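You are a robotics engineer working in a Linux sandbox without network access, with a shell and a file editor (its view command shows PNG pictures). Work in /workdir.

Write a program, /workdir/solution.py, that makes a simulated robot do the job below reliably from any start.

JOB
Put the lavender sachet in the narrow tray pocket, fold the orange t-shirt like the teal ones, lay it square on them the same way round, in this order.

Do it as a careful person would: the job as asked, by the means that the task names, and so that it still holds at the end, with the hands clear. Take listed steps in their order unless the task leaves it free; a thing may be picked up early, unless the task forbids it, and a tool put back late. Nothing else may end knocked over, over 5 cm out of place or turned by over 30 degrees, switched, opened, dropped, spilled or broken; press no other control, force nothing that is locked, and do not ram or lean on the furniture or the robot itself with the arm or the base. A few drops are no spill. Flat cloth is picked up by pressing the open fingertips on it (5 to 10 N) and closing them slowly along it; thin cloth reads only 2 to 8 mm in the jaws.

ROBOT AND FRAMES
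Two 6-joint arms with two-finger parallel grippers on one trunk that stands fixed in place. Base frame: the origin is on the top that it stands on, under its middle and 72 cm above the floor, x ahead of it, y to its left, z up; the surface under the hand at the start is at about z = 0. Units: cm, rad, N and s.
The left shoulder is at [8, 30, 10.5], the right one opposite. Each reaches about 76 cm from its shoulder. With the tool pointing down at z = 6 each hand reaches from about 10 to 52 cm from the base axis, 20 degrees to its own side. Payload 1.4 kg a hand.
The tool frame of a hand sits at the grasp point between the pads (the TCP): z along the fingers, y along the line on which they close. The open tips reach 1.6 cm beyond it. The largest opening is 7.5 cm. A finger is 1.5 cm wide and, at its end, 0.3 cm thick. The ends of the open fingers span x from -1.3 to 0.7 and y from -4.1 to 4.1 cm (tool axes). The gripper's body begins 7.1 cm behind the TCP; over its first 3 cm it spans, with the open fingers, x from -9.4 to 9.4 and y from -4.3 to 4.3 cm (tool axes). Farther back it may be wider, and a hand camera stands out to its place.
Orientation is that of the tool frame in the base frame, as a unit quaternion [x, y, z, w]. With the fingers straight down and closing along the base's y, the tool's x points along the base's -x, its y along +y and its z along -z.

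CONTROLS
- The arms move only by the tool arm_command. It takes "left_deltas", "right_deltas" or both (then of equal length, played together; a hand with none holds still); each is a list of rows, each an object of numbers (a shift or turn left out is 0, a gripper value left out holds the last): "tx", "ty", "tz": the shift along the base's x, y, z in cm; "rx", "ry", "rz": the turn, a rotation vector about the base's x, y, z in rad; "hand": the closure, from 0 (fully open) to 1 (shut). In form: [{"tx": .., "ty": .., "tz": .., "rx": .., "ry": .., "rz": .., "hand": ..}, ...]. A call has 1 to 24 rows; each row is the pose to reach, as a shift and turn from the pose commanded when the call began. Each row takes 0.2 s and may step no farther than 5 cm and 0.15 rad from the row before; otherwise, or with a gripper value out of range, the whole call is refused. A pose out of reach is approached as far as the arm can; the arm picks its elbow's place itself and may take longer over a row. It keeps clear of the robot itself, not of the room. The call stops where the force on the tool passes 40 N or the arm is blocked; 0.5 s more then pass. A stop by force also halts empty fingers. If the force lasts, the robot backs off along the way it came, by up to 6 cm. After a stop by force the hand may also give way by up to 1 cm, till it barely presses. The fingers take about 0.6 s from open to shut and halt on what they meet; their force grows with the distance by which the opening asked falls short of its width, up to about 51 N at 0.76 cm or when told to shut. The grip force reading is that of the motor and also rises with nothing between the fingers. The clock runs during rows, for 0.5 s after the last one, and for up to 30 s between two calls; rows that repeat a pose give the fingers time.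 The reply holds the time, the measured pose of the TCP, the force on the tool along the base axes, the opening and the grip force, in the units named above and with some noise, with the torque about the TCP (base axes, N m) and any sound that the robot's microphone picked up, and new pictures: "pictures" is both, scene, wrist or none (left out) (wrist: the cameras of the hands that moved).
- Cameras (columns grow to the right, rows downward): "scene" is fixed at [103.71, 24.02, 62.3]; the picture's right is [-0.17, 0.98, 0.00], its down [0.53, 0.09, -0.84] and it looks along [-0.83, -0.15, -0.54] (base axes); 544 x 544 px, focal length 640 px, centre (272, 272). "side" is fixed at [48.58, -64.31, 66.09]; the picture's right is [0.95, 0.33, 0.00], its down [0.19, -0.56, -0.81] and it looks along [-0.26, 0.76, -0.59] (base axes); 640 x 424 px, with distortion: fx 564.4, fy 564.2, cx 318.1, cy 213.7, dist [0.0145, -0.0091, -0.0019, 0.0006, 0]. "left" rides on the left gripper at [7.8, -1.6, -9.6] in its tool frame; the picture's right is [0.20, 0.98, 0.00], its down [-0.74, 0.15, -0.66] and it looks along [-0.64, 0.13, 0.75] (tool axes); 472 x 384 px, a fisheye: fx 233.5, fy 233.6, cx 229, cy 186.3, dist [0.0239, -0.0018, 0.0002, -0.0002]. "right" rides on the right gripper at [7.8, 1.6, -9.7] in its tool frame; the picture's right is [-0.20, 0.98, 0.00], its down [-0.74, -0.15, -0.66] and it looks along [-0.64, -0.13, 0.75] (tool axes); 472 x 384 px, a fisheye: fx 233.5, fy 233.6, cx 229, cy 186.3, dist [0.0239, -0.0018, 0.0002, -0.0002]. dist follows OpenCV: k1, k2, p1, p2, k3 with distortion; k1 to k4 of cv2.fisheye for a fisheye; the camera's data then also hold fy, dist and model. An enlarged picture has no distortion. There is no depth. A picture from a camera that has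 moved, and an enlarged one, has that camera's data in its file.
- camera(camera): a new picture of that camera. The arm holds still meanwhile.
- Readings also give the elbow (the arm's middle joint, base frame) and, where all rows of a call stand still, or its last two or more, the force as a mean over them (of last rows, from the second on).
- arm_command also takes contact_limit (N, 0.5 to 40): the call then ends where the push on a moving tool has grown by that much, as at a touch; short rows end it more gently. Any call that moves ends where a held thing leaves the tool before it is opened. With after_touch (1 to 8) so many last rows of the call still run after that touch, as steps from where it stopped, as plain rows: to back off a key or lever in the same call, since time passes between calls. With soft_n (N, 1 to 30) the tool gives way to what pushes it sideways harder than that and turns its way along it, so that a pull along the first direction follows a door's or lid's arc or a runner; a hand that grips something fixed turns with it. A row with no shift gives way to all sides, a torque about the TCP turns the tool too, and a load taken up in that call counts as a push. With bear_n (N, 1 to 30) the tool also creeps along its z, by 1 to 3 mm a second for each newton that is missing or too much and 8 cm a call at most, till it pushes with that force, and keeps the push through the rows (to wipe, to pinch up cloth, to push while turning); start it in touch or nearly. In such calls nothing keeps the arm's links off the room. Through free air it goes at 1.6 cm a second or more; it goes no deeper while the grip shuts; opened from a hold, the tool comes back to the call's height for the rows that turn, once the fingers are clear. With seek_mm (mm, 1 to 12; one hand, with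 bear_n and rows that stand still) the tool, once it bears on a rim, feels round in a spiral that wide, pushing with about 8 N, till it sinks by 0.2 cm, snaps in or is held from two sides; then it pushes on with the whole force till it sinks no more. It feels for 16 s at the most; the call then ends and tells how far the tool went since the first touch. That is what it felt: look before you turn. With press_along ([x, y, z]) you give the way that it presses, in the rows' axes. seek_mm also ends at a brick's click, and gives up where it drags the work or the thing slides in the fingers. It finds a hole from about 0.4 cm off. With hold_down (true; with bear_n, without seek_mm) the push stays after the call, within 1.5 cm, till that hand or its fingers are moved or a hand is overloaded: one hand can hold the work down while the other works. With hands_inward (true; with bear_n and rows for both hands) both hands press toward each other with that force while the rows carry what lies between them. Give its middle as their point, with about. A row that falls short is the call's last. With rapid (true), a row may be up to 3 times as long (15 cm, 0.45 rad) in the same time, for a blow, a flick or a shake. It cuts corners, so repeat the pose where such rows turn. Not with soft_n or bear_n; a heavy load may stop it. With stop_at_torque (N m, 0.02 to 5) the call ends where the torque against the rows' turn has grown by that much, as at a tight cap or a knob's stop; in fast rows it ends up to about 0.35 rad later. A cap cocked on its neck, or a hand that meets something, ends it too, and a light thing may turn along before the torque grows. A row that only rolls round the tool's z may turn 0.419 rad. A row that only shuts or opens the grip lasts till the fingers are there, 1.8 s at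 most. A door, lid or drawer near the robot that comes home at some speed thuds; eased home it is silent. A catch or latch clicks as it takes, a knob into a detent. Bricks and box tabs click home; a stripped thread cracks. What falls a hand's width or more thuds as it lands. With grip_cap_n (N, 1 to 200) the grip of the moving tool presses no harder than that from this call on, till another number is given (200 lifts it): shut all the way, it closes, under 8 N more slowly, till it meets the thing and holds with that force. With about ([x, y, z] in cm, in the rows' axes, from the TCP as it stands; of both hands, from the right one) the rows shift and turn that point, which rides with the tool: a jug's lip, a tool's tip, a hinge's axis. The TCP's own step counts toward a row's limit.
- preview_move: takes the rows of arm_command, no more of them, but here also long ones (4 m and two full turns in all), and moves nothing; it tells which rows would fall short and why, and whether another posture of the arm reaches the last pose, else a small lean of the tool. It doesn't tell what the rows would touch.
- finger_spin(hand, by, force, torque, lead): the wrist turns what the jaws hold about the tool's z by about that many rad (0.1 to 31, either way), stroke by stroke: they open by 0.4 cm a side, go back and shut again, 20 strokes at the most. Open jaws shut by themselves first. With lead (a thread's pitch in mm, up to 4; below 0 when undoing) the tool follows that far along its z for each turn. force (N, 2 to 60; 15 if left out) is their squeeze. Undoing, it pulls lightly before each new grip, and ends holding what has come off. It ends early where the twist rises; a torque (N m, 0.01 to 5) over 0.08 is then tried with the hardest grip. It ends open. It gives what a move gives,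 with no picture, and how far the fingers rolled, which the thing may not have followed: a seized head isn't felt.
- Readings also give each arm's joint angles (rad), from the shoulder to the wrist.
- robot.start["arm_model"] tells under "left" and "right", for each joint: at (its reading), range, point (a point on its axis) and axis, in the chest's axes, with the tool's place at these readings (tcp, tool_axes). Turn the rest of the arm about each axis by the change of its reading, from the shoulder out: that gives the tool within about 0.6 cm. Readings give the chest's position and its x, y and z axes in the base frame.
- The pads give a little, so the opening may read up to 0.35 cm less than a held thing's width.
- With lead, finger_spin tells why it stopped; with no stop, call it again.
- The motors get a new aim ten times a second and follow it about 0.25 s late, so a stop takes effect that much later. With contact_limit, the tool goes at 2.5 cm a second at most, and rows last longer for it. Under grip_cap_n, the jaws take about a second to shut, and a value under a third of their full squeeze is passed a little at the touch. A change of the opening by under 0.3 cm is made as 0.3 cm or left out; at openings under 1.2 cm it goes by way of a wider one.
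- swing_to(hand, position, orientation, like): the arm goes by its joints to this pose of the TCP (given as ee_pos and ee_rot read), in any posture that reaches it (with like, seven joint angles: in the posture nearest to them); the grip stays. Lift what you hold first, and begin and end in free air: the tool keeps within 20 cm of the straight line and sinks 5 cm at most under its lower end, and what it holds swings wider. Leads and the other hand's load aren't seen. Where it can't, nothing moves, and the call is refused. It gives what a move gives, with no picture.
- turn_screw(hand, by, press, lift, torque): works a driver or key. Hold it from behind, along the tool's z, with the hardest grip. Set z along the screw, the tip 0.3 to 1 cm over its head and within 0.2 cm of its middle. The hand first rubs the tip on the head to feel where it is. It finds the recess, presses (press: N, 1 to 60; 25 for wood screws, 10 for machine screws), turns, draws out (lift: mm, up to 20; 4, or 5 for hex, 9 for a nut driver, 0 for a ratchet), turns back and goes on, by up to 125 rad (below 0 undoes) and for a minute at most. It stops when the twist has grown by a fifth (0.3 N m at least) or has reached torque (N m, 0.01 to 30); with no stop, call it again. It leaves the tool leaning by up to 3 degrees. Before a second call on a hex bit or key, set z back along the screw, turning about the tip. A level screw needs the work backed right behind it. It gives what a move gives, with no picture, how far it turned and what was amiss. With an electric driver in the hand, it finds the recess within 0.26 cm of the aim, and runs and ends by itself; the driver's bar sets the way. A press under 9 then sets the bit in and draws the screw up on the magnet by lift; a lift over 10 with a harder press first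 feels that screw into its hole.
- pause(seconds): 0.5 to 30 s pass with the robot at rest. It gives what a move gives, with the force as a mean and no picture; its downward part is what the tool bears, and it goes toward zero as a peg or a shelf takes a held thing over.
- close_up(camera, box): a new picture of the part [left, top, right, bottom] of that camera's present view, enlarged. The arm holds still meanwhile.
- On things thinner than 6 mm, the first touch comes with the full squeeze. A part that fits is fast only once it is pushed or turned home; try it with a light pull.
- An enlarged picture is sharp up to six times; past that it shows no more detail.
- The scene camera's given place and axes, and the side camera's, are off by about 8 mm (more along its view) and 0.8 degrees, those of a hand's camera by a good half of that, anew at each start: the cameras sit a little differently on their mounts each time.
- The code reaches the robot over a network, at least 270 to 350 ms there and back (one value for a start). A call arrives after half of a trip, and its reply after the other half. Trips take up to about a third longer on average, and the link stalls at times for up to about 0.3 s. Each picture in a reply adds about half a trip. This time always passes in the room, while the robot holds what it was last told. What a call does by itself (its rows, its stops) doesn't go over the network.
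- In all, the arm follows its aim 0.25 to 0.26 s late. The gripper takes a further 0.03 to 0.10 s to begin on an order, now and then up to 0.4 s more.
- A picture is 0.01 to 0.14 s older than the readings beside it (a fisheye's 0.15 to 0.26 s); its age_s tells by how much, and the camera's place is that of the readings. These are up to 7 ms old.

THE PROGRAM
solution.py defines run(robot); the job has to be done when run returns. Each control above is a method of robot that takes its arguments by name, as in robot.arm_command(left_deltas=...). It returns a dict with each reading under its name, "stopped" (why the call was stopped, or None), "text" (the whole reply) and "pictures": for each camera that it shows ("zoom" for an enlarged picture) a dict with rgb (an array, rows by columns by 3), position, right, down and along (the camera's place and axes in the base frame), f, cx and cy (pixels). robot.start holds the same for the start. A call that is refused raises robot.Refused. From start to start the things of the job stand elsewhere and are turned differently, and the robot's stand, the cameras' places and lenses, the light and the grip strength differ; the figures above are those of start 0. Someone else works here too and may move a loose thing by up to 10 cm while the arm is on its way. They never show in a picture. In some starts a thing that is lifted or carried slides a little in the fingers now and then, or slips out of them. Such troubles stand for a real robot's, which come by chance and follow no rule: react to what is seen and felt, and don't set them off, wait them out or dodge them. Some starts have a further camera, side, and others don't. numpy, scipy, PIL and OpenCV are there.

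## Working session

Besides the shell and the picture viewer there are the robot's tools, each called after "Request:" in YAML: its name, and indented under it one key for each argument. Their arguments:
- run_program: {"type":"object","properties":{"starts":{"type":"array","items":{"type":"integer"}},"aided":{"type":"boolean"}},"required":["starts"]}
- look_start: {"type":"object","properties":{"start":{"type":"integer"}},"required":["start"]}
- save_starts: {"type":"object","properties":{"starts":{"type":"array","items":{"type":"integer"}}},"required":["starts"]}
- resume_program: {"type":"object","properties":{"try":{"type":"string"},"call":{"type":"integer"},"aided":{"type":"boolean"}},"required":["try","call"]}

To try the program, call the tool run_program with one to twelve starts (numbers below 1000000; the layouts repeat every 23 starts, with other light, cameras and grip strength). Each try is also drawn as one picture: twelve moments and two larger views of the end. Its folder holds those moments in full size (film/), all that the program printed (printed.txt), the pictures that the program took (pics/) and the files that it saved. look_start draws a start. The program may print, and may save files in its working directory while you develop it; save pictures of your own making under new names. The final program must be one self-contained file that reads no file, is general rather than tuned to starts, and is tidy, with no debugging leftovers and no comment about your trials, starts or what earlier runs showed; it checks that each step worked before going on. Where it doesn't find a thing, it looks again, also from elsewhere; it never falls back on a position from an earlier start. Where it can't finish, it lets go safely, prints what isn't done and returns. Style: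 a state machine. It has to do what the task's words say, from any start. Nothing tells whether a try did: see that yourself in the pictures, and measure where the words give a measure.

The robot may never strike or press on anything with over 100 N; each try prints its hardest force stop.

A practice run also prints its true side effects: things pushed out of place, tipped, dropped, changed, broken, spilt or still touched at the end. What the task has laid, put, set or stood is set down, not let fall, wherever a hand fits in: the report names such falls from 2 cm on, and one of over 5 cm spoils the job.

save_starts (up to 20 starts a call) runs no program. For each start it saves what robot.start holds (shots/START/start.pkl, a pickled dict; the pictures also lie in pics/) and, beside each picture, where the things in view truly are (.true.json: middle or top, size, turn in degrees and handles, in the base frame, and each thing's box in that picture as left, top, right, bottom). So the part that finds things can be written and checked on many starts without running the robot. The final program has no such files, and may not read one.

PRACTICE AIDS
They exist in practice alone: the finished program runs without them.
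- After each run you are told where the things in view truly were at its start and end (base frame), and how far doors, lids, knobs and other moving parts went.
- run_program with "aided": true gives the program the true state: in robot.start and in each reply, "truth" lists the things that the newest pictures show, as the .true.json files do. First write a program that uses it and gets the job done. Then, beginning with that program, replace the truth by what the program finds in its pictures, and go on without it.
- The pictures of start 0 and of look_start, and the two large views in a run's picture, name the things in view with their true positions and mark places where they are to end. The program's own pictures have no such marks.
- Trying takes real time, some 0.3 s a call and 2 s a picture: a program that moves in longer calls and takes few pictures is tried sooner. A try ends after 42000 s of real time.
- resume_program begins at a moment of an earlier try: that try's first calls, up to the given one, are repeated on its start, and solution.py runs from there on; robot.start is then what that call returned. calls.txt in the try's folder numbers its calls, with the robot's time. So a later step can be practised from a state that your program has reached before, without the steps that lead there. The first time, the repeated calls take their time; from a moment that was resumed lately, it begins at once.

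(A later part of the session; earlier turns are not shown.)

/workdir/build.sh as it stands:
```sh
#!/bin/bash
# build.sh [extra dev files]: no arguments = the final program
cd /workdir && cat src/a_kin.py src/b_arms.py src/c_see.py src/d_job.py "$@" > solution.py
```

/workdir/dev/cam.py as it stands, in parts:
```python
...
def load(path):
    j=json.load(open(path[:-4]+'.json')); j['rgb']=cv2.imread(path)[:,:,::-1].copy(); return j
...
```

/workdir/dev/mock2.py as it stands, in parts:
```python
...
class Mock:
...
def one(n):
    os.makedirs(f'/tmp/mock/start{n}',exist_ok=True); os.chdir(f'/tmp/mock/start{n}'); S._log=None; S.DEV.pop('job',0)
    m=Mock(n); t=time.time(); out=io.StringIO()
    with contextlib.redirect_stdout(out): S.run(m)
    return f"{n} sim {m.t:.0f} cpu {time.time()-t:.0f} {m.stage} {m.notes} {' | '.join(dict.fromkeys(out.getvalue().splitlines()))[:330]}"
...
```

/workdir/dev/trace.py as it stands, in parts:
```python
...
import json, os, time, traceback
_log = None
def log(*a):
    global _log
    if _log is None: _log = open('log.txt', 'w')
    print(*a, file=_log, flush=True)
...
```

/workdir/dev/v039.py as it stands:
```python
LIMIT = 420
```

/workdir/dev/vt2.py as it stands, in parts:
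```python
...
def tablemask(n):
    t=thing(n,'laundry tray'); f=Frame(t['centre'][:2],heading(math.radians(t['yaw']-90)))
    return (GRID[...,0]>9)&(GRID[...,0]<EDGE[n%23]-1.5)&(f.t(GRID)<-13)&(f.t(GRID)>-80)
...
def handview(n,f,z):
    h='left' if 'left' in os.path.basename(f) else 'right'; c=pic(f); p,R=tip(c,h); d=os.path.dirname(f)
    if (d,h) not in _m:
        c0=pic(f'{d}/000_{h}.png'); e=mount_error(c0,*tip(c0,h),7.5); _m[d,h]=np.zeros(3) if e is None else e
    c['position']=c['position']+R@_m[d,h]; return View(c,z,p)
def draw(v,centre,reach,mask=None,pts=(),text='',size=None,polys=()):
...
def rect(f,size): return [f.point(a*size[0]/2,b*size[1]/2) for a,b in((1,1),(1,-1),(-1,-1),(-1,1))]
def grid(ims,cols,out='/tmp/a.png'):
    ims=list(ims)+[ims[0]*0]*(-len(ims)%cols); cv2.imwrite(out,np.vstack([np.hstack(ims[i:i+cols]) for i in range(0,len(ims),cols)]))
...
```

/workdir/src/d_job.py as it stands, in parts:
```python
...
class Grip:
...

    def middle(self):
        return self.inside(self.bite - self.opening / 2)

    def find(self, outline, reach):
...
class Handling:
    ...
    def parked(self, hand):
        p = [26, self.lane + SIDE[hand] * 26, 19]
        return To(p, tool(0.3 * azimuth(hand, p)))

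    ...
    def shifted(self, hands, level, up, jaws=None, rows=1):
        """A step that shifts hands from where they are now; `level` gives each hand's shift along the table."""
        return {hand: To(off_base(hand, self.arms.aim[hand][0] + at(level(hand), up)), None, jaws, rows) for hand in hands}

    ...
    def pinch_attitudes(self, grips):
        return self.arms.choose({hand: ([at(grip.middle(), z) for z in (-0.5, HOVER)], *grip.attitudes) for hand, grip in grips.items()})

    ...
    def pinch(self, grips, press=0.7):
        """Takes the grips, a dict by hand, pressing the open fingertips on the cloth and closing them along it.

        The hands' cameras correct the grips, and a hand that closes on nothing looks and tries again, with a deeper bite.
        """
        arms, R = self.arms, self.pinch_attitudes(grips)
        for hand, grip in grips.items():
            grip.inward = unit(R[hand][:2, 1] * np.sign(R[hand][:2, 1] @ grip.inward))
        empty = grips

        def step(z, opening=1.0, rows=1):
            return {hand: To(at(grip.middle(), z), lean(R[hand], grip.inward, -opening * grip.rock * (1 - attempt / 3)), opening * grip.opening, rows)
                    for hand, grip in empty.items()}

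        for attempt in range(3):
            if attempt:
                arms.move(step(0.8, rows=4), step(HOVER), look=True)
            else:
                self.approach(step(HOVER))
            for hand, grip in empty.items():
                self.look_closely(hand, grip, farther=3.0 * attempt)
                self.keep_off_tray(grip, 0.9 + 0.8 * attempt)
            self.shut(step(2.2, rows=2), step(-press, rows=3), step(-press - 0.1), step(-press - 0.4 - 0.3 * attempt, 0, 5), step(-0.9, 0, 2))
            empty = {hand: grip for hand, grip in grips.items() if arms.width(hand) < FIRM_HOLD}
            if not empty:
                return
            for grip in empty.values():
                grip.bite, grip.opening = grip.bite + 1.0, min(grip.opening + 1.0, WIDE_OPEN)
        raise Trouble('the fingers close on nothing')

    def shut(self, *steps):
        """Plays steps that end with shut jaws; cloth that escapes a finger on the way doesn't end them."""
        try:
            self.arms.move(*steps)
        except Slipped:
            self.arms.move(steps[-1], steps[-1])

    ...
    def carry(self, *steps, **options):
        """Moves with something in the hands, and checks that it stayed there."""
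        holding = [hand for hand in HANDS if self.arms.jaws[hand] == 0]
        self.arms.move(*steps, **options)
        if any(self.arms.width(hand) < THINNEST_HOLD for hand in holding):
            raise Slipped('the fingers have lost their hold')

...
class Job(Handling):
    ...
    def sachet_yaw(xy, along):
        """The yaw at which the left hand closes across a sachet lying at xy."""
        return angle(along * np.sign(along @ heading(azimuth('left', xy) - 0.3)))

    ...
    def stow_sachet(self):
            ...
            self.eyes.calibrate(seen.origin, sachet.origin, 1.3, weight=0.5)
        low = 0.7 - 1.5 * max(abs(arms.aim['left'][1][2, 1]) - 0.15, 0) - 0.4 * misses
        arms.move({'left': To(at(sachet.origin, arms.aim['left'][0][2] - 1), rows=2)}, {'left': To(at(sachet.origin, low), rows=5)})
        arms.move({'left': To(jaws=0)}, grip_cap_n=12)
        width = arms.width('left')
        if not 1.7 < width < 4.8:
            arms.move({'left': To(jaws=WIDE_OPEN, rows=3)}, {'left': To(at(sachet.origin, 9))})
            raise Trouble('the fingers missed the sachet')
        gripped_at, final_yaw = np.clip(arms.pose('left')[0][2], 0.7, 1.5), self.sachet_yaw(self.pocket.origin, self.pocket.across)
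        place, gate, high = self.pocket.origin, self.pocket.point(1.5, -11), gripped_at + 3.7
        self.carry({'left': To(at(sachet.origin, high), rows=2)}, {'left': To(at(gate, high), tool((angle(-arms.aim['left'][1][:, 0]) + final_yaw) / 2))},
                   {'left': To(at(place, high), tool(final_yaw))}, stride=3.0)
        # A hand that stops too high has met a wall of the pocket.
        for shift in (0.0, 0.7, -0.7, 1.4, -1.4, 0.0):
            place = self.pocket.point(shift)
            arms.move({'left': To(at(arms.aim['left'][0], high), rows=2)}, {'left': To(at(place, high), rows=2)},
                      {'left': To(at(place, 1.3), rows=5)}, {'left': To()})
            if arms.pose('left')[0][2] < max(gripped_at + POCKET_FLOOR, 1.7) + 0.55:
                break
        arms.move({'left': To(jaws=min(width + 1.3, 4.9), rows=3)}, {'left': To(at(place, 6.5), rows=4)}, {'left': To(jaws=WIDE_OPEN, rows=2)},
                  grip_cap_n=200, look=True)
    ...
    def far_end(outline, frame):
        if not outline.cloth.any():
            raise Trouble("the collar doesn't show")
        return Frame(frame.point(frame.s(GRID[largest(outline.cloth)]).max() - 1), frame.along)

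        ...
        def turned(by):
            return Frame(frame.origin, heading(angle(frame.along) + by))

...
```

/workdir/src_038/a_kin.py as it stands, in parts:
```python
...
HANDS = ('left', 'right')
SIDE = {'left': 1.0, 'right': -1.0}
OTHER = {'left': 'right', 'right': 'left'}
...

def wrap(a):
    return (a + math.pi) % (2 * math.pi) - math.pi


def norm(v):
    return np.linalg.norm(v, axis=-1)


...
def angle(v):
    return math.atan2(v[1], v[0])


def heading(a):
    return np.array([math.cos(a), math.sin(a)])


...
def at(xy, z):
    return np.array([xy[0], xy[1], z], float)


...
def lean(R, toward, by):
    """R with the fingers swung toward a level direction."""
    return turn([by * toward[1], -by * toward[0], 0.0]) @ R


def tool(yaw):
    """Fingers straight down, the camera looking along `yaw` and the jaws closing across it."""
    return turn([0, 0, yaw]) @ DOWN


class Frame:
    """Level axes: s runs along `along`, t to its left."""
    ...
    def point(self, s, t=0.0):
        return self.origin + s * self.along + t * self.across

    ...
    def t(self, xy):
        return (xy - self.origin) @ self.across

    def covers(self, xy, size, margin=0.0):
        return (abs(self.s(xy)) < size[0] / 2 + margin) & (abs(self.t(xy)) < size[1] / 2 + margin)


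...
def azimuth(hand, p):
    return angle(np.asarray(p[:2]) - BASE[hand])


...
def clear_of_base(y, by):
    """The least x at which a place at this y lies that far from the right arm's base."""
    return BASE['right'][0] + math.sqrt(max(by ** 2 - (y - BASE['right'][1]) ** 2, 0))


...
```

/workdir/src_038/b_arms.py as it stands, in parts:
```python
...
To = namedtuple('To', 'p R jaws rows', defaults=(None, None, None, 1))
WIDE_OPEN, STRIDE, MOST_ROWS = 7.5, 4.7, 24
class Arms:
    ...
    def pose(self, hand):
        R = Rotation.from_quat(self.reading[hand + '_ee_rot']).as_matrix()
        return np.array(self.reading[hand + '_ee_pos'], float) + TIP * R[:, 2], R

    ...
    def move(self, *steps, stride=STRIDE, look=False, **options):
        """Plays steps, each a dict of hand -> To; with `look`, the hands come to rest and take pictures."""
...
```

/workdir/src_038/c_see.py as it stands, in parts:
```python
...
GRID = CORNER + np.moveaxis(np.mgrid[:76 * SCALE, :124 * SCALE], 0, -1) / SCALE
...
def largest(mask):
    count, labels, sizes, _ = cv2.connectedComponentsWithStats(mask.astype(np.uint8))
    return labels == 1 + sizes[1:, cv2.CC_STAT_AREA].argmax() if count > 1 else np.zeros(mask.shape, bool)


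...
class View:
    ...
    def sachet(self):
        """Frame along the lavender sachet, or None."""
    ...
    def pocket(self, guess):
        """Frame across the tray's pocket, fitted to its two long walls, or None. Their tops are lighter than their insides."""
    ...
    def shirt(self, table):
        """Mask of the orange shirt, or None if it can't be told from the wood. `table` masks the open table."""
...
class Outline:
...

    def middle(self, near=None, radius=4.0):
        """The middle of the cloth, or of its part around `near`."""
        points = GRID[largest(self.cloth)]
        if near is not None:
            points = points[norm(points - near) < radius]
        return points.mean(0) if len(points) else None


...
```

```bash
cd /workdir; python - <<'E'
import ast,re,collections
s=open('solution.py').read(); t=ast.parse(s)
names=collections.Counter(re.findall(r'[A-Za-z_]\w*',s))
for n in ast.walk(t):
    if isinstance(n,(ast.FunctionDef,ast.ClassDef)) and names[n.name]<2: print('unused def',n.name)
    if isinstance(n,ast.Name) and isinstance(n.ctx,ast.Store) and names[n.id]<2: print('unused name',n.id,n.lineno)
    if isinstance(n,ast.Attribute) and isinstance(n.ctx,ast.Store) and names[n.attr]<2: print('unused attr',n.attr,n.lineno)
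    if isinstance(n,ast.FunctionDef):
        loads={m.id for m in ast.walk(n) if isinstance(m,ast.Name) and isinstance(m.ctx,ast.Load)}
        for m in ast.walk(n):
            if isinstance(m,ast.Name) and isinstance(m.ctx,ast.Store) and m.id not in loads and m.id!='_': print('unused local',n.name,m.id)
        for a in n.args.args:
            if a.arg not in loads and a.arg!='self': print('unused arg',n.name,a.arg)
E
awk 'length>140 {print FILENAME":"FNR": "length": "$0}' src/*.py; grep -n "\.middle(" src/*.py | grep -v "grip.middle()"; grep -n "Q_LOW\|WHOLE_ARM\|FIRM_HOLD\|LEVEL_REACH" src/*.py | wc -l
```

```text
unused def wrap
unused local gather arms
src/d_job.py:83: 143:                 self.arms.move({other: self.parked(other) for other in HANDS} | {hand: To([x, y, 15], tool(azimuth(hand, [x, y])), WIDE_OPEN)},
src/d_job.py:156: 150:             return {hand: To(at(grip.middle(), z), lean(R[hand], grip.inward, -opening * grip.rock * (1 - attempt / 3)), opening * grip.opening, rows)
src/d_job.py:167: 142:             self.shut(step(2.2, rows=2), step(-press, rows=3), step(-press - 0.1), step(-press - 0.4 - 0.3 * attempt, 0, 5), step(-0.9, 0, 2))
src/d_job.py:429: 154:         self.carry({'left': To(at(sachet.origin, high), rows=2)}, {'left': To(at(gate, high), tool((angle(-arms.aim['left'][1][:, 0]) + final_yaw) / 2))},
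src/d_job.py:438: 143:         arms.move({'left': To(jaws=min(width + 1.3, 4.9), rows=3)}, {'left': To(at(place, 6.5), rows=4)}, {'left': To(jaws=WIDE_OPEN, rows=2)},
src/d_job.py:510: 146:         self.arms.move({OTHER[hand]: self.parked(OTHER[hand]), hand: To(at(far_end.origin, 6), tool(angle(far_end.along)), WIDE_OPEN)}, look=True)
src/d_job.py:543: 143:                         corner=True, offset=up * hem.along, doubt=6.0, turned=[SIDE[hand]]) for hand in HANDS} for up in (0.7, 2.0, 3.3, 4.6)])
src/d_job.py:550: 158:         near = max(np.clip(last - 1.7, 13.5, 17.0), min(clear_of_base(self.lane - 8, 12.5) + 5.6, last + 0.7), clear_of_base(self.lane - span / 2, 12.0)) + up
src/d_job.py:648: 150:         self.carry(self.shifted(HANDS, lambda hand: 0.3 * by * shirt.along, 2.5), self.shifted(HANDS, lambda hand: by * shirt.along, 3.5), stride=2.5)
src/d_job.py:698: 143:             return math.log(np.prod([np.ptp(np.percentile(v, [2, 98])) for v in (turned(by).s(points), turned(by).t(points))])) + 0.6 * by ** 2
src/d_job.py:712: 152:         self.shirt = Frame(shirt.point(np.clip(0, far - 21.5, far - 16.5), np.clip(0, (right + left) / 2 - 1.5, (right + left) / 2 + 1.5)), shirt.along)
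src/d_job.py:464:        corner = outline.corner(outward, outline.middle(), 25)
src/d_job.py:467:        inward = unit(self.overview(4.0).middle() - corner) - outward
src/d_job.py:491:        frame = Frame(outline.middle(), AHEAD)
9
```

```bash
cd /workdir; cp -r src src_039pre; python - <<'E'
def sub(p,*pairs):
    s=open(p).read()
    for a,b in pairs:
        assert s.count(a)==1,(p,a,s.count(a)); s=s.replace(a,b)
    open(p,'w').write(s)
sub('src/a_kin.py',('''def wrap(a):
    return (a + math.pi) % (2 * math.pi) - math.pi


''',''))
sub('dev/trace.py',("_log = None\n","_log = None\ndef wrap(a): return (a + math.pi) % (2 * math.pi) - math.pi\n"))
sub('src/c_see.py',('''    def middle(self, near=None, radius=4.0):
        """The middle of the cloth, or of its part around `near`."""
        points = GRID[largest(self.cloth)]
        if near is not None:
            points = points[norm(points - near) < radius]
        return points.mean(0) if len(points) else None
''','''    def middle(self):
        return GRID[largest(self.cloth)].mean(0)
'''))
sub('src/d_job.py',
('''                self.arms.move({other: self.parked(other) for other in HANDS} | {hand: To([x, y, 15], tool(azimuth(hand, [x, y])), WIDE_OPEN)},
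                               look=True)
''','''                above = To([x, y, 15], tool(azimuth(hand, [x, y])), WIDE_OPEN)
                self.arms.move({hand: above, OTHER[hand]: self.parked(OTHER[hand])}, look=True)
'''),
('''            return {hand: To(at(grip.middle(), z), lean(R[hand], grip.inward, -opening * grip.rock * (1 - attempt / 3)), opening * grip.opening, rows)
                    for hand, grip in empty.items()}
''','''            rocked = opening * (1 - attempt / 3)
            return {hand: To(at(grip.middle(), z), lean(R[hand], grip.inward, -rocked * grip.rock), opening * grip.opening, rows)
                    for hand, grip in empty.items()}
'''),
('''            self.shut(step(2.2, rows=2), step(-press, rows=3), step(-press - 0.1), step(-press - 0.4 - 0.3 * attempt, 0, 5), step(-0.9, 0, 2))
''','''            self.shut(step(2.2, rows=2), step(-press, rows=3), step(-press - 0.1),
                      step(-press - 0.4 - 0.3 * attempt, 0, 5), step(-0.9, 0, 2))
'''),
('''        arms, R = self.arms, self.pinch_attitudes(grips)

        def step(closure, z, rows=1):''','''        R = self.pinch_attitudes(grips)

        def step(closure, z, rows=1):'''),
('''        gripped_at, final_yaw = np.clip(arms.pose('left')[0][2], 0.7, 1.5), self.sachet_yaw(self.pocket.origin, self.pocket.across)
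        place, gate, high = self.pocket.origin, self.pocket.point(1.5, -11), gripped_at + 3.7
        self.carry({'left': To(at(sachet.origin, high), rows=2)}, {'left': To(at(gate, high), tool((angle(-arms.aim['left'][1][:, 0]) + final_yaw) / 2))},
                   {'left': To(at(place, high), tool(final_yaw))}, stride=3.0)
''','''        self.set_in_pocket(width)
        return self.check_sachet

    def set_in_pocket(self, width):
        """Carries the sachet, which is this wide, low over the tray's wall and sets it down on the pocket's floor."""
        arms, place, gate = self.arms, self.pocket.origin, self.pocket.point(1.5, -11)
        (start, R), gripped_at = arms.aim['left'], np.clip(arms.pose('left')[0][2], 0.7, 1.5)
        first_yaw, final_yaw, high = angle(-R[:, 0]), self.sachet_yaw(place, self.pocket.across), gripped_at + 3.7
        self.carry({'left': To(at(start, high), rows=2)}, {'left': To(at(gate, high), tool((first_yaw + final_yaw) / 2))},
                   {'left': To(at(place, high), tool(final_yaw))}, stride=3.0)
'''),
('''        arms.move({'left': To(jaws=min(width + 1.3, 4.9), rows=3)}, {'left': To(at(place, 6.5), rows=4)}, {'left': To(jaws=WIDE_OPEN, rows=2)},
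                  grip_cap_n=200, look=True)
        return self.check_sachet
''','''        arms.move({'left': To(jaws=min(width + 1.3, 4.9), rows=3)}, {'left': To(at(place, 6.5), rows=4)},
                  {'left': To(jaws=WIDE_OPEN, rows=2)}, grip_cap_n=200, look=True)
'''),
('''        self.arms.move({OTHER[hand]: self.parked(OTHER[hand]), hand: To(at(far_end.origin, 6), tool(angle(far_end.along)), WIDE_OPEN)}, look=True)
''','''        above = To(at(far_end.origin, 6), tool(angle(far_end.along)), WIDE_OPEN)
        self.arms.move({hand: above, OTHER[hand]: self.parked(OTHER[hand])}, look=True)
'''),
('''                        corner=True, offset=up * hem.along, doubt=6.0, turned=[SIDE[hand]]) for hand in HANDS} for up in (0.7, 2.0, 3.3, 4.6)])
''','''                        corner=True, offset=up * hem.along, doubt=6.0, turned=[SIDE[hand]]) for hand in HANDS}
            for up in (0.7, 2.0, 3.3, 4.6)])
'''),
('''        near = max(np.clip(last - 1.7, 13.5, 17.0), min(clear_of_base(self.lane - 8, 12.5) + 5.6, last + 0.7), clear_of_base(self.lane - span / 2, 12.0)) + up
''','''        near = up + max(np.clip(last - 1.7, 13.5, 17.0), min(clear_of_base(self.lane - 8, 12.5) + 5.6, last + 0.7),
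                        clear_of_base(self.lane - span / 2, 12.0))
'''),
('''        self.carry(self.shifted(HANDS, lambda hand: 0.3 * by * shirt.along, 2.5), self.shifted(HANDS, lambda hand: by * shirt.along, 3.5), stride=2.5)
''','''        self.carry(self.shifted(HANDS, lambda hand: 0.3 * by * shirt.along, 2.5),
                   self.shifted(HANDS, lambda hand: by * shirt.along, 3.5), stride=2.5)
'''),
('''            return math.log(np.prod([np.ptp(np.percentile(v, [2, 98])) for v in (turned(by).s(points), turned(by).t(points))])) + 0.6 * by ** 2
''','''            length, width = (np.ptp(np.percentile(v, [2, 98])) for v in (turned(by).s(points), turned(by).t(points)))
            return math.log(length * width) + 0.6 * by ** 2
'''),
('''        self.shirt = Frame(shirt.point(np.clip(0, far - 21.5, far - 16.5), np.clip(0, (right + left) / 2 - 1.5, (right + left) / 2 + 1.5)), shirt.along)
''','''        middle = (right + left) / 2
        self.shirt = Frame(shirt.point(np.clip(0, far - 21.5, far - 16.5), np.clip(0, middle - 1.5, middle + 1.5)), shirt.along)
'''),
)
E
sed -n 80,120p dev/mock2.py; grep -n "def overview" -A 10 src/d_job.py
```

```text
    with contextlib.redirect_stdout(out): S.run(m)
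    return f"{n} sim {m.t:.0f} cpu {time.time()-t:.0f} {m.stage} {m.notes} {' | '.join(dict.fromkeys(out.getvalue().splitlines()))[:330]}"
if __name__=='__main__':
    import multiprocessing as mp
    with mp.Pool(2,maxtasksperchild=1) as P:
        for l in P.imap(one,[int(a) for a in sys.argv[1:]] or range(23)): print(l,flush=True)
106:    def overview(self, z=0.3):
107-        self.park()
108-        outline = self.scene_outline(z)
109-        if area(outline.cloth) < 100:
110-            outline = self.outline(*self.tour(z))
111-        if area(outline.cloth) < 100:
112-            raise Trouble('the shirt is not in sight')
113-        return outline
114-
115-    def abreast(self, x, span, z, R=None, rows=1):
116-        """A step that holds the hands side by side over the lane."""
```

```bash
cd /workdir; cat > /tmp/eq.py <<'E'
import sys,os,json,hashlib,numpy as np
src=open('/workdir/dev/mock2.py').read().split("if __name__=='__main__':")[0]
exec(src)
old=Mock.arm_command; rec=[]
def ac(s,pictures=None,**k):
    rec.append(np.array([list(r.values()) for h in('left','right') for r in k.get(h+'_deltas',[])])); return old(s,pictures,**k)
Mock.arm_command=ac
for n in map(int,sys.argv[2:]):
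    np.random.seed(n); print(one(n))
np.save(sys.argv[1],np.vstack(rec))
E
cat src_039pre/{a_kin,b_arms,c_see,d_job}.py dev/trace.py dev/v039.py > solution.py; OMP_NUM_THREADS=1 python /tmp/eq.py /tmp/old.npy 2 12 20
./build.sh dev/trace.py dev/v039.py; OMP_NUM_THREADS=1 python /tmp/eq.py /tmp/new.npy 2 12 20
python -c "
import numpy as np; a,b=np.load('/tmp/old.npy'),np.load('/tmp/new.npy'); print(a.shape,b.shape,abs(a-b).max())"
./build.sh; awk 'length>140' solution.py
```

```text
2 sim 253 cpu 10 piled {} Done.
12 sim 253 cpu 8 piled {} Done.
20 sim 254 cpu 10 piled {} Done.
2 sim 253 cpu 12 piled {} Done.
12 sim 253 cpu 12 piled {} Done.
20 sim 254 cpu 11 piled {} Done.
(3714, 7) (3714, 7) 0.0
```

```bash
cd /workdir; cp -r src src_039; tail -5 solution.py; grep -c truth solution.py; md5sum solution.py
```

```text
        return None


def run(robot):
    Job(robot).run()
0
568c80d2d9085f4a3865b98af3670b18  solution.py
```

Request:
run_program:
  starts: [1000,1001,1002,1003,1004,1005,1006,1007,1008,1009,1010,1011]

```text
start 1000: the program ran to its end; ended at 285 s after 97 calls; force stops 0; side effects: none; picture: runs/039_start1000/film.png
truly, at the start (base frame, cm): lavender sachet middle [51.2, 10.9, 1.1], turned 106.0 degrees; narrow tray pocket top [45.9, 29.4, 0.6], turned 89.0 degrees; orange t-shirt middle [39.3, -13.7, 3.2], its own corners (two of the hem, then the upper outer ends) [[47.2, -13.0, 0.1], [40.0, -14.1, 0.1], [34.0, -4.1, 0.1], [45.2, -21.2, 0.1]], the middle of its top edge [30.9, -11.8, 0.5], 20% lying open; folded teal t-shirt middle [29.5, 29.5, 3.7], turned 89.0 degrees; laundry tray middle [32.7, 29.7, 1.2], turned 89.0 degrees; folded teal t-shirt middle [29.3, 30.0, 1.6], turned 88.0 degrees
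truly, at the end (base frame, cm): lavender sachet middle [45.7, 29.4, 1.7], turned 85.0 degrees; narrow tray pocket top [45.9, 29.4, 0.6], turned 89.0 degrees; orange t-shirt middle [30.8, 29.6, 6.1], its own corners (two of the hem, then the upper outer ends) [[22.1, 25.8, 5.3], [24.1, 31.4, 6.1], [32.7, 33.2, 6.7], [30.5, 23.4, 6.3]], the middle of its top edge [19.0, 29.4, 4.9], 28% lying open; folded teal t-shirt middle [29.5, 29.5, 3.7], turned 89.0 degrees; folded teal t-shirt middle [29.3, 30.0, 1.6], turned 88.0 degrees; laundry tray middle [32.6, 29.7, 1.2], turned 89.0 degrees
Done.

start 1001: the program ran to its end; ended at 306 s after 99 calls; force stops 0; side effects: none; picture: runs/039_start1001/film.png
truly, at the start (base frame, cm): lavender sachet middle [52.0, 20.3, 1.1], turned 111.0 degrees; narrow tray pocket top [45.1, 40.8, 0.6], turned 90.0 degrees; orange t-shirt middle [38.5, -10.6, 3.2], its own corners (two of the hem, then the upper outer ends) [[46.1, -12.9, 0.1], [39.0, -11.1, 0.1], [37.3, 0.4, 0.1], [40.9, -19.7, 0.1]], the middle of its top edge [31.4, -5.5, 0.5], 20% lying open; laundry tray middle [31.9, 40.8, 1.2], turned 90.0 degrees; folded teal t-shirt middle [28.7, 40.6, 3.7], turned 90.0 degrees; folded teal t-shirt middle [28.5, 41.0, 1.6], turned 89.0 degrees
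truly, at the end (base frame, cm): lavender sachet middle [45.7, 41.6, 1.7], turned -91.0 degrees; narrow tray pocket top [45.2, 40.8, 0.6], turned 90.0 degrees; orange t-shirt middle [30.3, 41.2, 6.2], its own corners (two of the hem, then the upper outer ends) [[21.7, 38.2, 5.6], [24.4, 42.1, 5.3], [31.4, 46.6, 6.8], [28.2, 34.1, 4.9]], the middle of its top edge [18.9, 40.2, 5.0], 26% lying open; folded teal t-shirt middle [28.8, 40.5, 3.7], turned 90.0 degrees; folded teal t-shirt middle [28.6, 41.0, 1.6], turned 89.0 degrees; laundry tray middle [32.0, 40.8, 1.2], turned 90.0 degrees
Done.

start 1002: the program ran to its end; ended at 276 s after 97 calls; force stops 0; side effects: none; picture: runs/039_start1002/film.png
truly, at the start (base frame, cm): lavender sachet middle [45.9, 20.6, 1.1], turned 111.0 degrees; narrow tray pocket top [42.3, 39.0, 0.6], turned 90.0 degrees; orange t-shirt middle [35.0, -5.0, 3.2], its own corners (two of the hem, then the upper outer ends) [[42.7, -2.9, 0.1], [35.7, -5.2, 0.1], [28.2, 3.7, 0.1], [41.9, -11.4, 0.1]], the middle of its top edge [26.3, -4.4, 0.5], 20% lying open; laundry tray middle [29.0, 39.0, 1.2], turned 90.0 degrees; folded teal t-shirt middle [25.9, 38.8, 3.7], turned 90.0 degrees; folded teal t-shirt middle [25.6, 39.2, 1.6], turned 89.0 degrees
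truly, at the end (base frame, cm): lavender sachet middle [42.5, 38.9, 1.7], turned 90.0 degrees; narrow tray pocket top [42.3, 39.0, 0.6], turned 90.0 degrees; orange t-shirt middle [27.4, 38.8, 6.0], its own corners (two of the hem, then the upper outer ends) [[18.0, 34.1, 5.6], [19.4, 41.4, 5.9], [27.8, 43.9, 5.8], [29.8, 31.5, 5.4]], the middle of its top edge [15.7, 38.0, 4.9], 27% lying open; folded teal t-shirt middle [25.9, 38.8, 3.7], turned 90.0 degrees; folded teal t-shirt middle [25.6, 39.2, 1.6], turned 89.0 degrees; laundry tray middle [29.0, 39.0, 1.2], turned 90.0 degrees
Done.

start 1003: the program ran to its end; ended at 293 s after 101 calls; force stops 0; side effects: none; picture: runs/039_start1003/film.png
truly, at the start (base frame, cm): lavender sachet middle [48.5, 13.9, 1.1], turned 78.0 degrees; narrow tray pocket top [45.1, 35.9, 0.6], turned 91.0 degrees; orange t-shirt middle [34.5, -16.4, 3.2], its own corners (two of the hem, then the upper outer ends) [[42.2, -18.3, 0.1], [35.1, -17.0, 0.1], [32.7, -5.5, 0.1], [37.5, -25.4, 0.1]], the middle of its top edge [27.2, -11.8, 0.5], 21% lying open; laundry tray middle [31.9, 35.7, 1.2], turned 91.0 degrees; folded teal t-shirt middle [28.7, 35.4, 3.7], turned 91.0 degrees; folded teal t-shirt middle [28.4, 35.7, 1.6], turned 90.0 degrees
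truly, at the end (base frame, cm): lavender sachet middle [45.2, 35.4, 1.7], turned 92.0 degrees; narrow tray pocket top [45.1, 35.9, 0.6], turned 91.0 degrees; orange t-shirt middle [29.6, 35.0, 5.9], its own corners (two of the hem, then the upper outer ends) [[22.9, 31.7, 5.7], [23.1, 37.1, 5.6], [25.4, 38.0, 5.7], [29.2, 31.0, 5.7]], the middle of its top edge [17.5, 34.7, 4.9], 28% lying open; folded teal t-shirt middle [28.7, 35.4, 3.7], turned 91.0 degrees; folded teal t-shirt middle [28.4, 35.7, 1.6], turned 90.0 degrees; laundry tray middle [31.9, 35.7, 1.2], turned 91.0 degrees
Done.

start 1004: the program ran to its end; ended at 309 s after 103 calls; force stops 0; side effects: none; picture: runs/039_start1004/film.png
truly, at the start (base frame, cm): lavender sachet middle [45.1, 24.4, 1.1], turned 85.0 degrees; narrow tray pocket top [42.0, 44.9, 0.6], turned 89.0 degrees; orange t-shirt middle [35.1, -3.1, 3.2], its own corners (two of the hem, then the upper outer ends) [[42.8, -1.0, 0.1], [35.8, -3.3, 0.1], [28.3, 5.6, 0.1], [42.0, -9.5, 0.1]], the middle of its top edge [26.4, -2.5, 0.5], 21% lying open; laundry tray middle [28.8, 45.1, 1.2], turned 89.0 degrees; folded teal t-shirt middle [25.6, 44.9, 3.7], turned 90.0 degrees; folded teal t-shirt middle [25.4, 45.4, 1.6], turned 89.0 degrees; tap pin middle [33.7, 20.0, -30.8], turned 90.0 degrees
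truly, at the end (base frame, cm): lavender sachet middle [42.2, 44.4, 1.7], turned -90.0 degrees; narrow tray pocket top [42.0, 44.9, 0.6], turned 89.0 degrees; orange t-shirt middle [27.0, 45.0, 6.0], its own corners (two of the hem, then the upper outer ends) [[18.7, 42.4, 5.6], [23.2, 50.7, 5.9], [25.3, 50.8, 6.0], [29.5, 35.6, 5.9]], the middle of its top edge [15.9, 45.1, 5.0], 26% lying open; folded teal t-shirt middle [25.6, 44.9, 3.7], turned 90.0 degrees; folded teal t-shirt middle [25.4, 45.4, 1.6], turned 89.0 degrees; laundry tray middle [28.8, 45.1, 1.2], turned 89.0 degrees
Done.

start 1005: the program ran to its end; ended at 304 s after 102 calls; force stops 0; side effects: none; picture: runs/039_start1005/film.png
truly, at the start (base frame, cm): lavender sachet middle [53.4, 6.6, 1.1], turned 94.0 degrees; narrow tray pocket top [52.3, 24.0, 0.6], turned 90.0 degrees; orange t-shirt middle [32.4, -23.5, 3.2], its own corners (two of the hem, then the upper outer ends) [[39.7, -20.4, 0.1], [33.2, -23.6, 0.1], [24.5, -15.8, 0.1], [40.2, -28.9, 0.1]], the middle of its top edge [23.8, -24.1, 0.5], 21% lying open; folded teal t-shirt middle [35.9, 23.8, 3.7], turned 90.0 degrees; folded teal t-shirt middle [35.6, 24.2, 1.6], turned 89.0 degrees; laundry tray middle [39.0, 24.0, 1.2], turned 90.0 degrees
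truly, at the end (base frame, cm): lavender sachet middle [52.3, 24.0, 1.7], turned 78.0 degrees; narrow tray pocket top [52.3, 24.0, 0.6], turned 90.0 degrees; orange t-shirt middle [36.9, 23.5, 6.0], its own corners (two of the hem, then the upper outer ends) [[27.6, 18.0, 5.5], [29.7, 25.1, 6.3], [35.6, 26.5, 6.0], [38.6, 15.3, 5.9]], the middle of its top edge [25.4, 23.3, 4.9], 27% lying open; folded teal t-shirt middle [35.9, 23.8, 3.7], turned 90.0 degrees; folded teal t-shirt middle [35.6, 24.2, 1.6], turned 89.0 degrees; laundry tray middle [39.0, 24.0, 1.2], turned 90.0 degrees
Done.

start 1006: the program ran to its end; ended at 284 s after 98 calls; force stops 0; side effects: none; picture: runs/039_start1006/film.png
truly, at the start (base frame, cm): lavender sachet middle [51.4, 21.4, 1.1], turned 90.0 degrees; narrow tray pocket top [45.1, 39.2, 0.6], turned 87.0 degrees; orange t-shirt middle [36.8, -9.8, 3.2], its own corners (two of the hem, then the upper outer ends) [[44.7, -10.4, 0.1], [37.4, -10.2, 0.1], [33.1, 0.6, 0.1], [41.2, -18.1, 0.1]], the middle of its top edge [28.8, -6.5, 0.5], 21% lying open; laundry tray middle [31.9, 39.8, 1.2], turned 87.0 degrees; folded teal t-shirt middle [28.8, 39.7, 3.7], turned 88.0 degrees; folded teal t-shirt middle [28.5, 40.3, 1.6], turned 87.0 degrees; tap pin middle [38.7, 15.0, -30.8], turned 90.0 degrees
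truly, at the end (base frame, cm): lavender sachet middle [44.6, 38.8, 1.7], turned 87.0 degrees; narrow tray pocket top [45.1, 39.2, 0.6], turned 87.0 degrees; orange t-shirt middle [29.8, 38.7, 6.0], its own corners (two of the hem, then the upper outer ends) [[22.6, 38.5, 5.7], [23.2, 41.1, 6.2], [28.0, 41.5, 5.7], [24.2, 32.8, 5.8]], the middle of its top edge [17.9, 38.2, 5.1], 28% lying open; folded teal t-shirt middle [28.7, 39.7, 3.7], turned 88.0 degrees; folded teal t-shirt middle [28.5, 40.3, 1.6], turned 87.0 degrees; laundry tray middle [31.9, 39.8, 1.2], turned 87.0 degrees
Done.

start 1007: the program ran to its end; ended at 297 s after 110 calls; force stops 0; side effects: none; picture: runs/039_start1007/film.png
truly, at the start (base frame, cm): lavender sachet middle [45.3, 6.3, 1.1], turned 111.0 degrees; narrow tray pocket top [42.7, 26.2, 0.6], turned 94.0 degrees; orange t-shirt middle [27.0, -21.6, 3.2], its own corners (two of the hem, then the upper outer ends) [[34.8, -20.1, 0.1], [27.7, -21.8, 0.1], [20.9, -12.4, 0.1], [33.4, -28.5, 0.1]], the middle of its top edge [18.4, -20.3, 0.5], 21% lying open; laundry tray middle [29.5, 25.4, 1.2], turned 94.0 degrees; folded teal t-shirt middle [26.4, 25.0, 3.7], turned 94.0 degrees; folded teal t-shirt middle [25.9, 25.1, 1.6], turned 93.0 degrees
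truly, at the end (base frame, cm): lavender sachet middle [42.5, 25.8, 1.7], turned 92.0 degrees; narrow tray pocket top [42.7, 26.2, 0.6], turned 94.0 degrees; orange t-shirt middle [26.7, 25.7, 6.1], its own corners (two of the hem, then the upper outer ends) [[19.9, 20.4, 5.6], [20.0, 30.5, 6.1], [26.7, 31.4, 6.1], [23.5, 16.5, 5.8]], the middle of its top edge [16.5, 25.0, 4.9], 28% lying open; folded teal t-shirt middle [26.3, 25.0, 3.7], turned 94.0 degrees; folded teal t-shirt middle [25.8, 25.1, 1.6], turned 93.0 degrees; laundry tray middle [29.5, 25.4, 1.2], turned 94.0 degrees
Done.

start 1008: the program ran to its end; ended at 284 s after 98 calls; force stops 0; side effects: none; picture: runs/039_start1008/film.png
truly, at the start (base frame, cm): lavender sachet middle [52.1, 20.6, 1.1], turned 96.0 degrees; narrow tray pocket top [47.1, 41.6, 0.6], turned 92.0 degrees; orange t-shirt middle [38.6, -5.7, 3.2], its own corners (two of the hem, then the upper outer ends) [[46.0, -2.8, 0.1], [39.4, -5.8, 0.1], [30.8, 2.1, 0.1], [46.2, -11.3, 0.1]], the middle of its top edge [29.9, -6.2, 0.5], 20% lying open; folded teal t-shirt middle [30.7, 40.7, 3.7], turned 93.0 degrees; laundry tray middle [33.8, 41.1, 1.2], turned 92.0 degrees; folded teal t-shirt middle [30.2, 40.9, 1.6], turned 92.0 degrees; tap pin middle [38.7, 15.0, -30.8], turned 90.0 degrees
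truly, at the end (base frame, cm): lavender sachet middle [46.7, 41.2, 1.7], turned 92.0 degrees; narrow tray pocket top [47.1, 41.6, 0.6], turned 92.0 degrees; orange t-shirt middle [32.3, 41.3, 6.2], its own corners (two of the hem, then the upper outer ends) [[24.7, 38.2, 5.7], [24.7, 41.7, 5.7], [33.2, 48.9, 5.0], [33.4, 36.1, 6.2]], the middle of its top edge [20.4, 40.8, 4.9], 27% lying open; folded teal t-shirt middle [30.6, 40.5, 3.7], turned 93.0 degrees; folded teal t-shirt middle [30.2, 40.9, 1.6], turned 92.0 degrees; laundry tray middle [33.8, 41.1, 1.2], turned 92.0 degrees
Done.

start 1009: the program ran to its end; ended at 287 s after 97 calls; force stops 0; side effects: none; picture: runs/039_start1009/film.png
truly, at the start (base frame, cm): lavender sachet middle [50.1, 20.9, 1.1], turned 99.0 degrees; narrow tray pocket top [45.3, 39.5, 0.6], turned 87.0 degrees; orange t-shirt middle [35.1, -10.7, 3.2], its own corners (two of the hem, then the upper outer ends) [[42.9, -9.2, 0.1], [35.8, -10.9, 0.1], [29.0, -1.5, 0.1], [41.5, -17.6, 0.1]], the middle of its top edge [26.5, -9.5, 0.5], 21% lying open; laundry tray middle [32.1, 40.2, 1.2], turned 87.0 degrees; folded teal t-shirt middle [28.9, 40.2, 3.7], turned 88.0 degrees; folded teal t-shirt middle [28.7, 40.8, 1.6], turned 87.0 degrees
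truly, at the end (base frame, cm): lavender sachet middle [45.9, 40.3, 1.7], turned -96.0 degrees; narrow tray pocket top [45.5, 39.5, 0.6], turned 87.0 degrees; orange t-shirt middle [30.8, 40.7, 6.1], its own corners (two of the hem, then the upper outer ends) [[23.3, 37.6, 5.3], [25.5, 41.5, 6.1], [31.1, 41.5, 6.8], [28.2, 37.4, 5.7]], the middle of its top edge [19.4, 42.0, 4.9], 26% lying open; folded teal t-shirt middle [29.1, 40.2, 3.7], turned 87.0 degrees; folded teal t-shirt middle [28.9, 40.8, 1.6], turned 86.0 degrees; laundry tray middle [32.2, 40.2, 1.2], turned 87.0 degrees
Done.

start 1010: the program ran to its end; ended at 293 s after 105 calls; force stops 0; side effects: none; picture: runs/039_start1010/film.png
truly, at the start (base frame, cm): lavender sachet middle [48.2, -0.9, 1.1], turned 100.0 degrees; narrow tray pocket top [47.3, 19.0, 0.6], turned 90.0 degrees; orange t-shirt middle [29.0, -26.8, 3.2], its own corners (two of the hem, then the upper outer ends) [[36.7, -25.0, 0.1], [29.7, -27.0, 0.1], [22.4, -17.9, 0.1], [35.7, -33.4, 0.1]], the middle of its top edge [20.3, -25.9, 0.5], 21% lying open; folded teal t-shirt middle [30.9, 18.8, 3.7], turned 90.0 degrees; laundry tray middle [34.0, 19.0, 1.2], turned 90.0 degrees; folded teal t-shirt middle [30.6, 19.2, 1.6], turned 89.0 degrees
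truly, at the end (base frame, cm): lavender sachet middle [47.1, 18.9, 1.7], turned 84.0 degrees; narrow tray pocket top [47.2, 19.0, 0.6], turned 90.0 degrees; orange t-shirt middle [31.9, 18.7, 6.0], its own corners (two of the hem, then the upper outer ends) [[24.4, 15.7, 5.4], [24.9, 20.4, 6.2], [28.5, 19.4, 6.3], [30.6, 11.1, 5.0]], the middle of its top edge [20.6, 18.6, 4.9], 27% lying open; folded teal t-shirt middle [30.9, 18.8, 3.7], turned 90.0 degrees; folded teal t-shirt middle [30.6, 19.2, 1.6], turned 89.0 degrees; laundry tray middle [34.0, 19.0, 1.2], turned 90.0 degrees
Done.

start 1011: the program ran to its end; ended at 282 s after 100 calls; force stops 0; side effects: none; picture: runs/039_start1011/film.png
truly, at the start (base frame, cm): lavender sachet middle [50.1, 0.7, 1.1], turned 96.0 degrees; narrow tray pocket top [45.2, 21.8, 0.6], turned 95.0 degrees; orange t-shirt middle [37.5, -30.7, 3.2], its own corners (two of the hem, then the upper outer ends) [[45.4, -30.0, 0.1], [38.2, -31.1, 0.1], [32.2, -21.1, 0.1], [43.3, -38.2, 0.1]], the middle of its top edge [29.1, -28.8, 0.5], 21% lying open; laundry tray middle [32.0, 20.7, 1.2], turned 95.0 degrees; folded teal t-shirt middle [28.9, 20.2, 3.7], turned 95.0 degrees; folded teal t-shirt middle [28.4, 20.2, 1.6], turned 94.0 degrees
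truly, at the end (base frame, cm): lavender sachet middle [44.9, 22.3, 1.7], turned 91.0 degrees; narrow tray pocket top [45.2, 21.8, 0.6], turned 95.0 degrees; orange t-shirt middle [30.4, 20.4, 6.0], its own corners (two of the hem, then the upper outer ends) [[23.3, 17.2, 5.8], [23.6, 22.2, 5.8], [27.0, 24.3, 6.0], [31.8, 13.3, 5.7]], the middle of its top edge [18.8, 19.4, 4.9], 27% lying open; folded teal t-shirt middle [28.9, 20.2, 3.7], turned 95.0 degrees; folded teal t-shirt middle [28.4, 20.2, 1.6], turned 94.0 degrees; laundry tray middle [32.0, 20.7, 1.2], turned 95.0 degrees
Done.
```

```bash
cd /workdir; md5sum solution.py; ls runs/039_start1000 runs/039_start1000/film; ls runs/039_start1000/pics | tail -8; cat runs/039_start10*/printed.txt | sort | uniq -c
```

```text
568c80d2d9085f4a3865b98af3670b18  solution.py
runs/039_start1000:
calls.txt
film
film.png
pics
printed.txt
solution.py

runs/039_start1000/film:
00_0s.png
01_19s.png
02_35s.png
03_57s.png
04_76s.png
05_105s.png
06_124s.png
07_152s.png
08_167s.png
09_200s.png
10_225s.png
11_285s.png
101_left.json
101_left.png
102_left.json
102_left.png
102_right.json
102_right.png
121_left.json
121_left.png
     12 Done.
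```

```bash
cd /workdir; cat > ftop.py <<'E'
"""ftop.py run: last left-hand picture from above, with mask and true pile outline (truth typed in from the run's reply)"""
exec(open('/workdir/dev/vt2.py').read())
run=sys.argv[1]; T=eval(open(f'/workdir/dev/end{run}.txt').read()); ims=[]; C=int(os.environ.get('C',400)); Z=6.3
for n in (list(map(int,sys.argv[2:])) or T):
    x,y,yaw,nx,ny=T[n]; d=f'runs/{run}_start{n}'; P=Frame([x,y],heading(math.radians(yaw-90)))
    f=sorted(glob.glob(d+'/pics/*_left.png'),key=no)[-1]
    v=handview(n,f,Z); m=v.shirt(tablemask(n)|P.covers(GRID,(22.9,18.9),2.0)); neck=np.array([nx,ny])
    if m is not None:
        q=GRID[m]; e=np.array([*np.percentile(P.s(q),[.2,99.8]),*np.percentile(P.t(q),[.2,99.8])])
        print(n,os.path.basename(f),'beyond edges near/far/right/left',np.round(e*[-1,1,-1,1]-[11.45,11.45,9.45,9.45],1),'size',np.round([e[1]-e[0],e[3]-e[2]],1),'neck',np.round([P.s(neck),P.t(neck)],1))
    ims.append(draw(v,P.point(2.5),19,mask=None,size=C,text=str(n),polys=[(rect(P,(22.9,18.9)),(255,255,255))],pts=[(neck,(0,0,255))]))
grid(ims,int(os.environ.get('K',4)))
E
cat > dev/end039.txt <<'E'
{1000:(29.5,29.5,89,19.0,29.4),1001:(28.8,40.5,90,18.9,40.2),1002:(25.9,38.8,90,15.7,38.0),1003:(28.7,35.4,91,17.5,34.7),1004:(25.6,44.9,90,15.9,45.1),1005:(35.9,23.8,90,25.4,23.3),
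1006:(28.7,39.7,88,17.9,38.2),1007:(26.3,25.0,94,16.5,25.0),1008:(30.6,40.5,93,20.4,40.8),1009:(29.1,40.2,87,19.4,42.0),1010:(30.9,18.8,90,20.6,18.6),1011:(28.9,20.2,95,18.8,19.4)}
E
OMP_NUM_THREADS=1 python ftop.py 039
```

```text
1000 121_left.png beyond edges near/far/right/left [-0.4  0.4 -0.5  1. ] size [22.8 19.4] neck [-10.5  -0.3]
1001 122_left.png beyond edges near/far/right/left [-0.9  0.5 -1.2  1. ] size [22.5 18.8] neck [-9.9 -0.3]
1002 121_left.png beyond edges near/far/right/left [-0.2 -1.2 -0.5 -0.1] size [21.6 18.4] neck [-10.2  -0.8]
1003 125_left.png beyond edges near/far/right/left [ 0.2 -0.1  0.7 -1.1] size [23.  18.5] neck [-11.2  -0.5]
1004 127_left.png beyond edges near/far/right/left [-2.3  1.5  1.2 -0.6] size [22.2 19.6] neck [-9.7  0.2]
1005 123_left.png beyond edges near/far/right/left [ 1.2 -0.8  1.3 -0.1] size [23.4 20.2] neck [-10.5  -0.5]
1006 123_left.png beyond edges near/far/right/left [ 0.1 -0.9  1.7 -1.4] size [22.1 19.2] neck [-10.7  -1.9]
1007 134_left.png beyond edges near/far/right/left [ 0.2 -0.  -0.8  0.6] size [23.1 18.6] neck [-9.8  0.7]
1008 122_left.png beyond edges near/far/right/left [-0.2 -0.6  0.4 -0.3] size [22. 19.] neck [-10.2   0.8]
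1009 121_left.png beyond edges near/far/right/left [-0.9  1.6 -1.6  0.9] size [23.6 18.2] neck [-9.8  1.3]
1010 130_left.png beyond edges near/far/right/left [-1.   0.8  1.3 -0.7] size [22.8 19.6] neck [-10.3  -0.2]
1011 123_left.png beyond edges near/far/right/left [-0.5  1.   0.6 -0.3] size [23.5 19.2] neck [-10.1   0.1]
```

View /tmp/a.png

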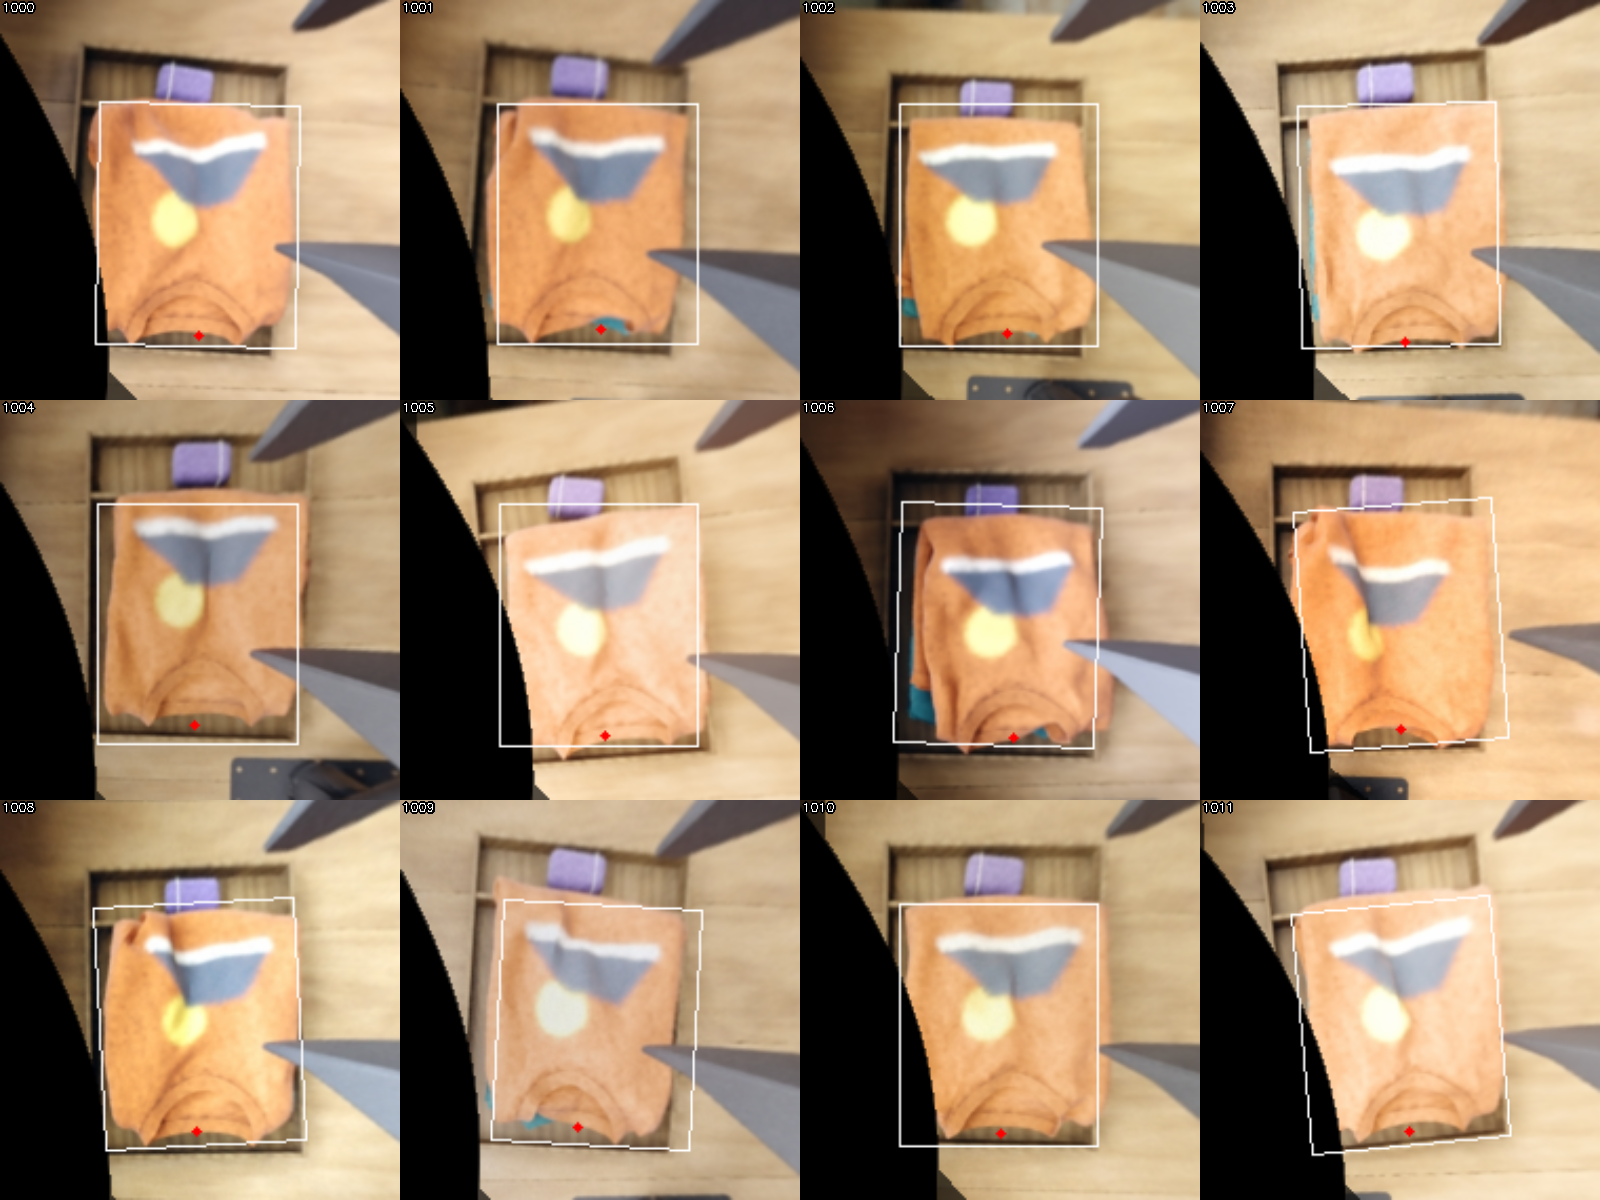

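```bash
cd /workdir; python -c "
from PIL import Image
for f in ('film.png','film/11_297s.png'): print(Image.open('runs/039_start1007/'+f).size)"
```

```text
(1280, 1000)
(640, 400)
```

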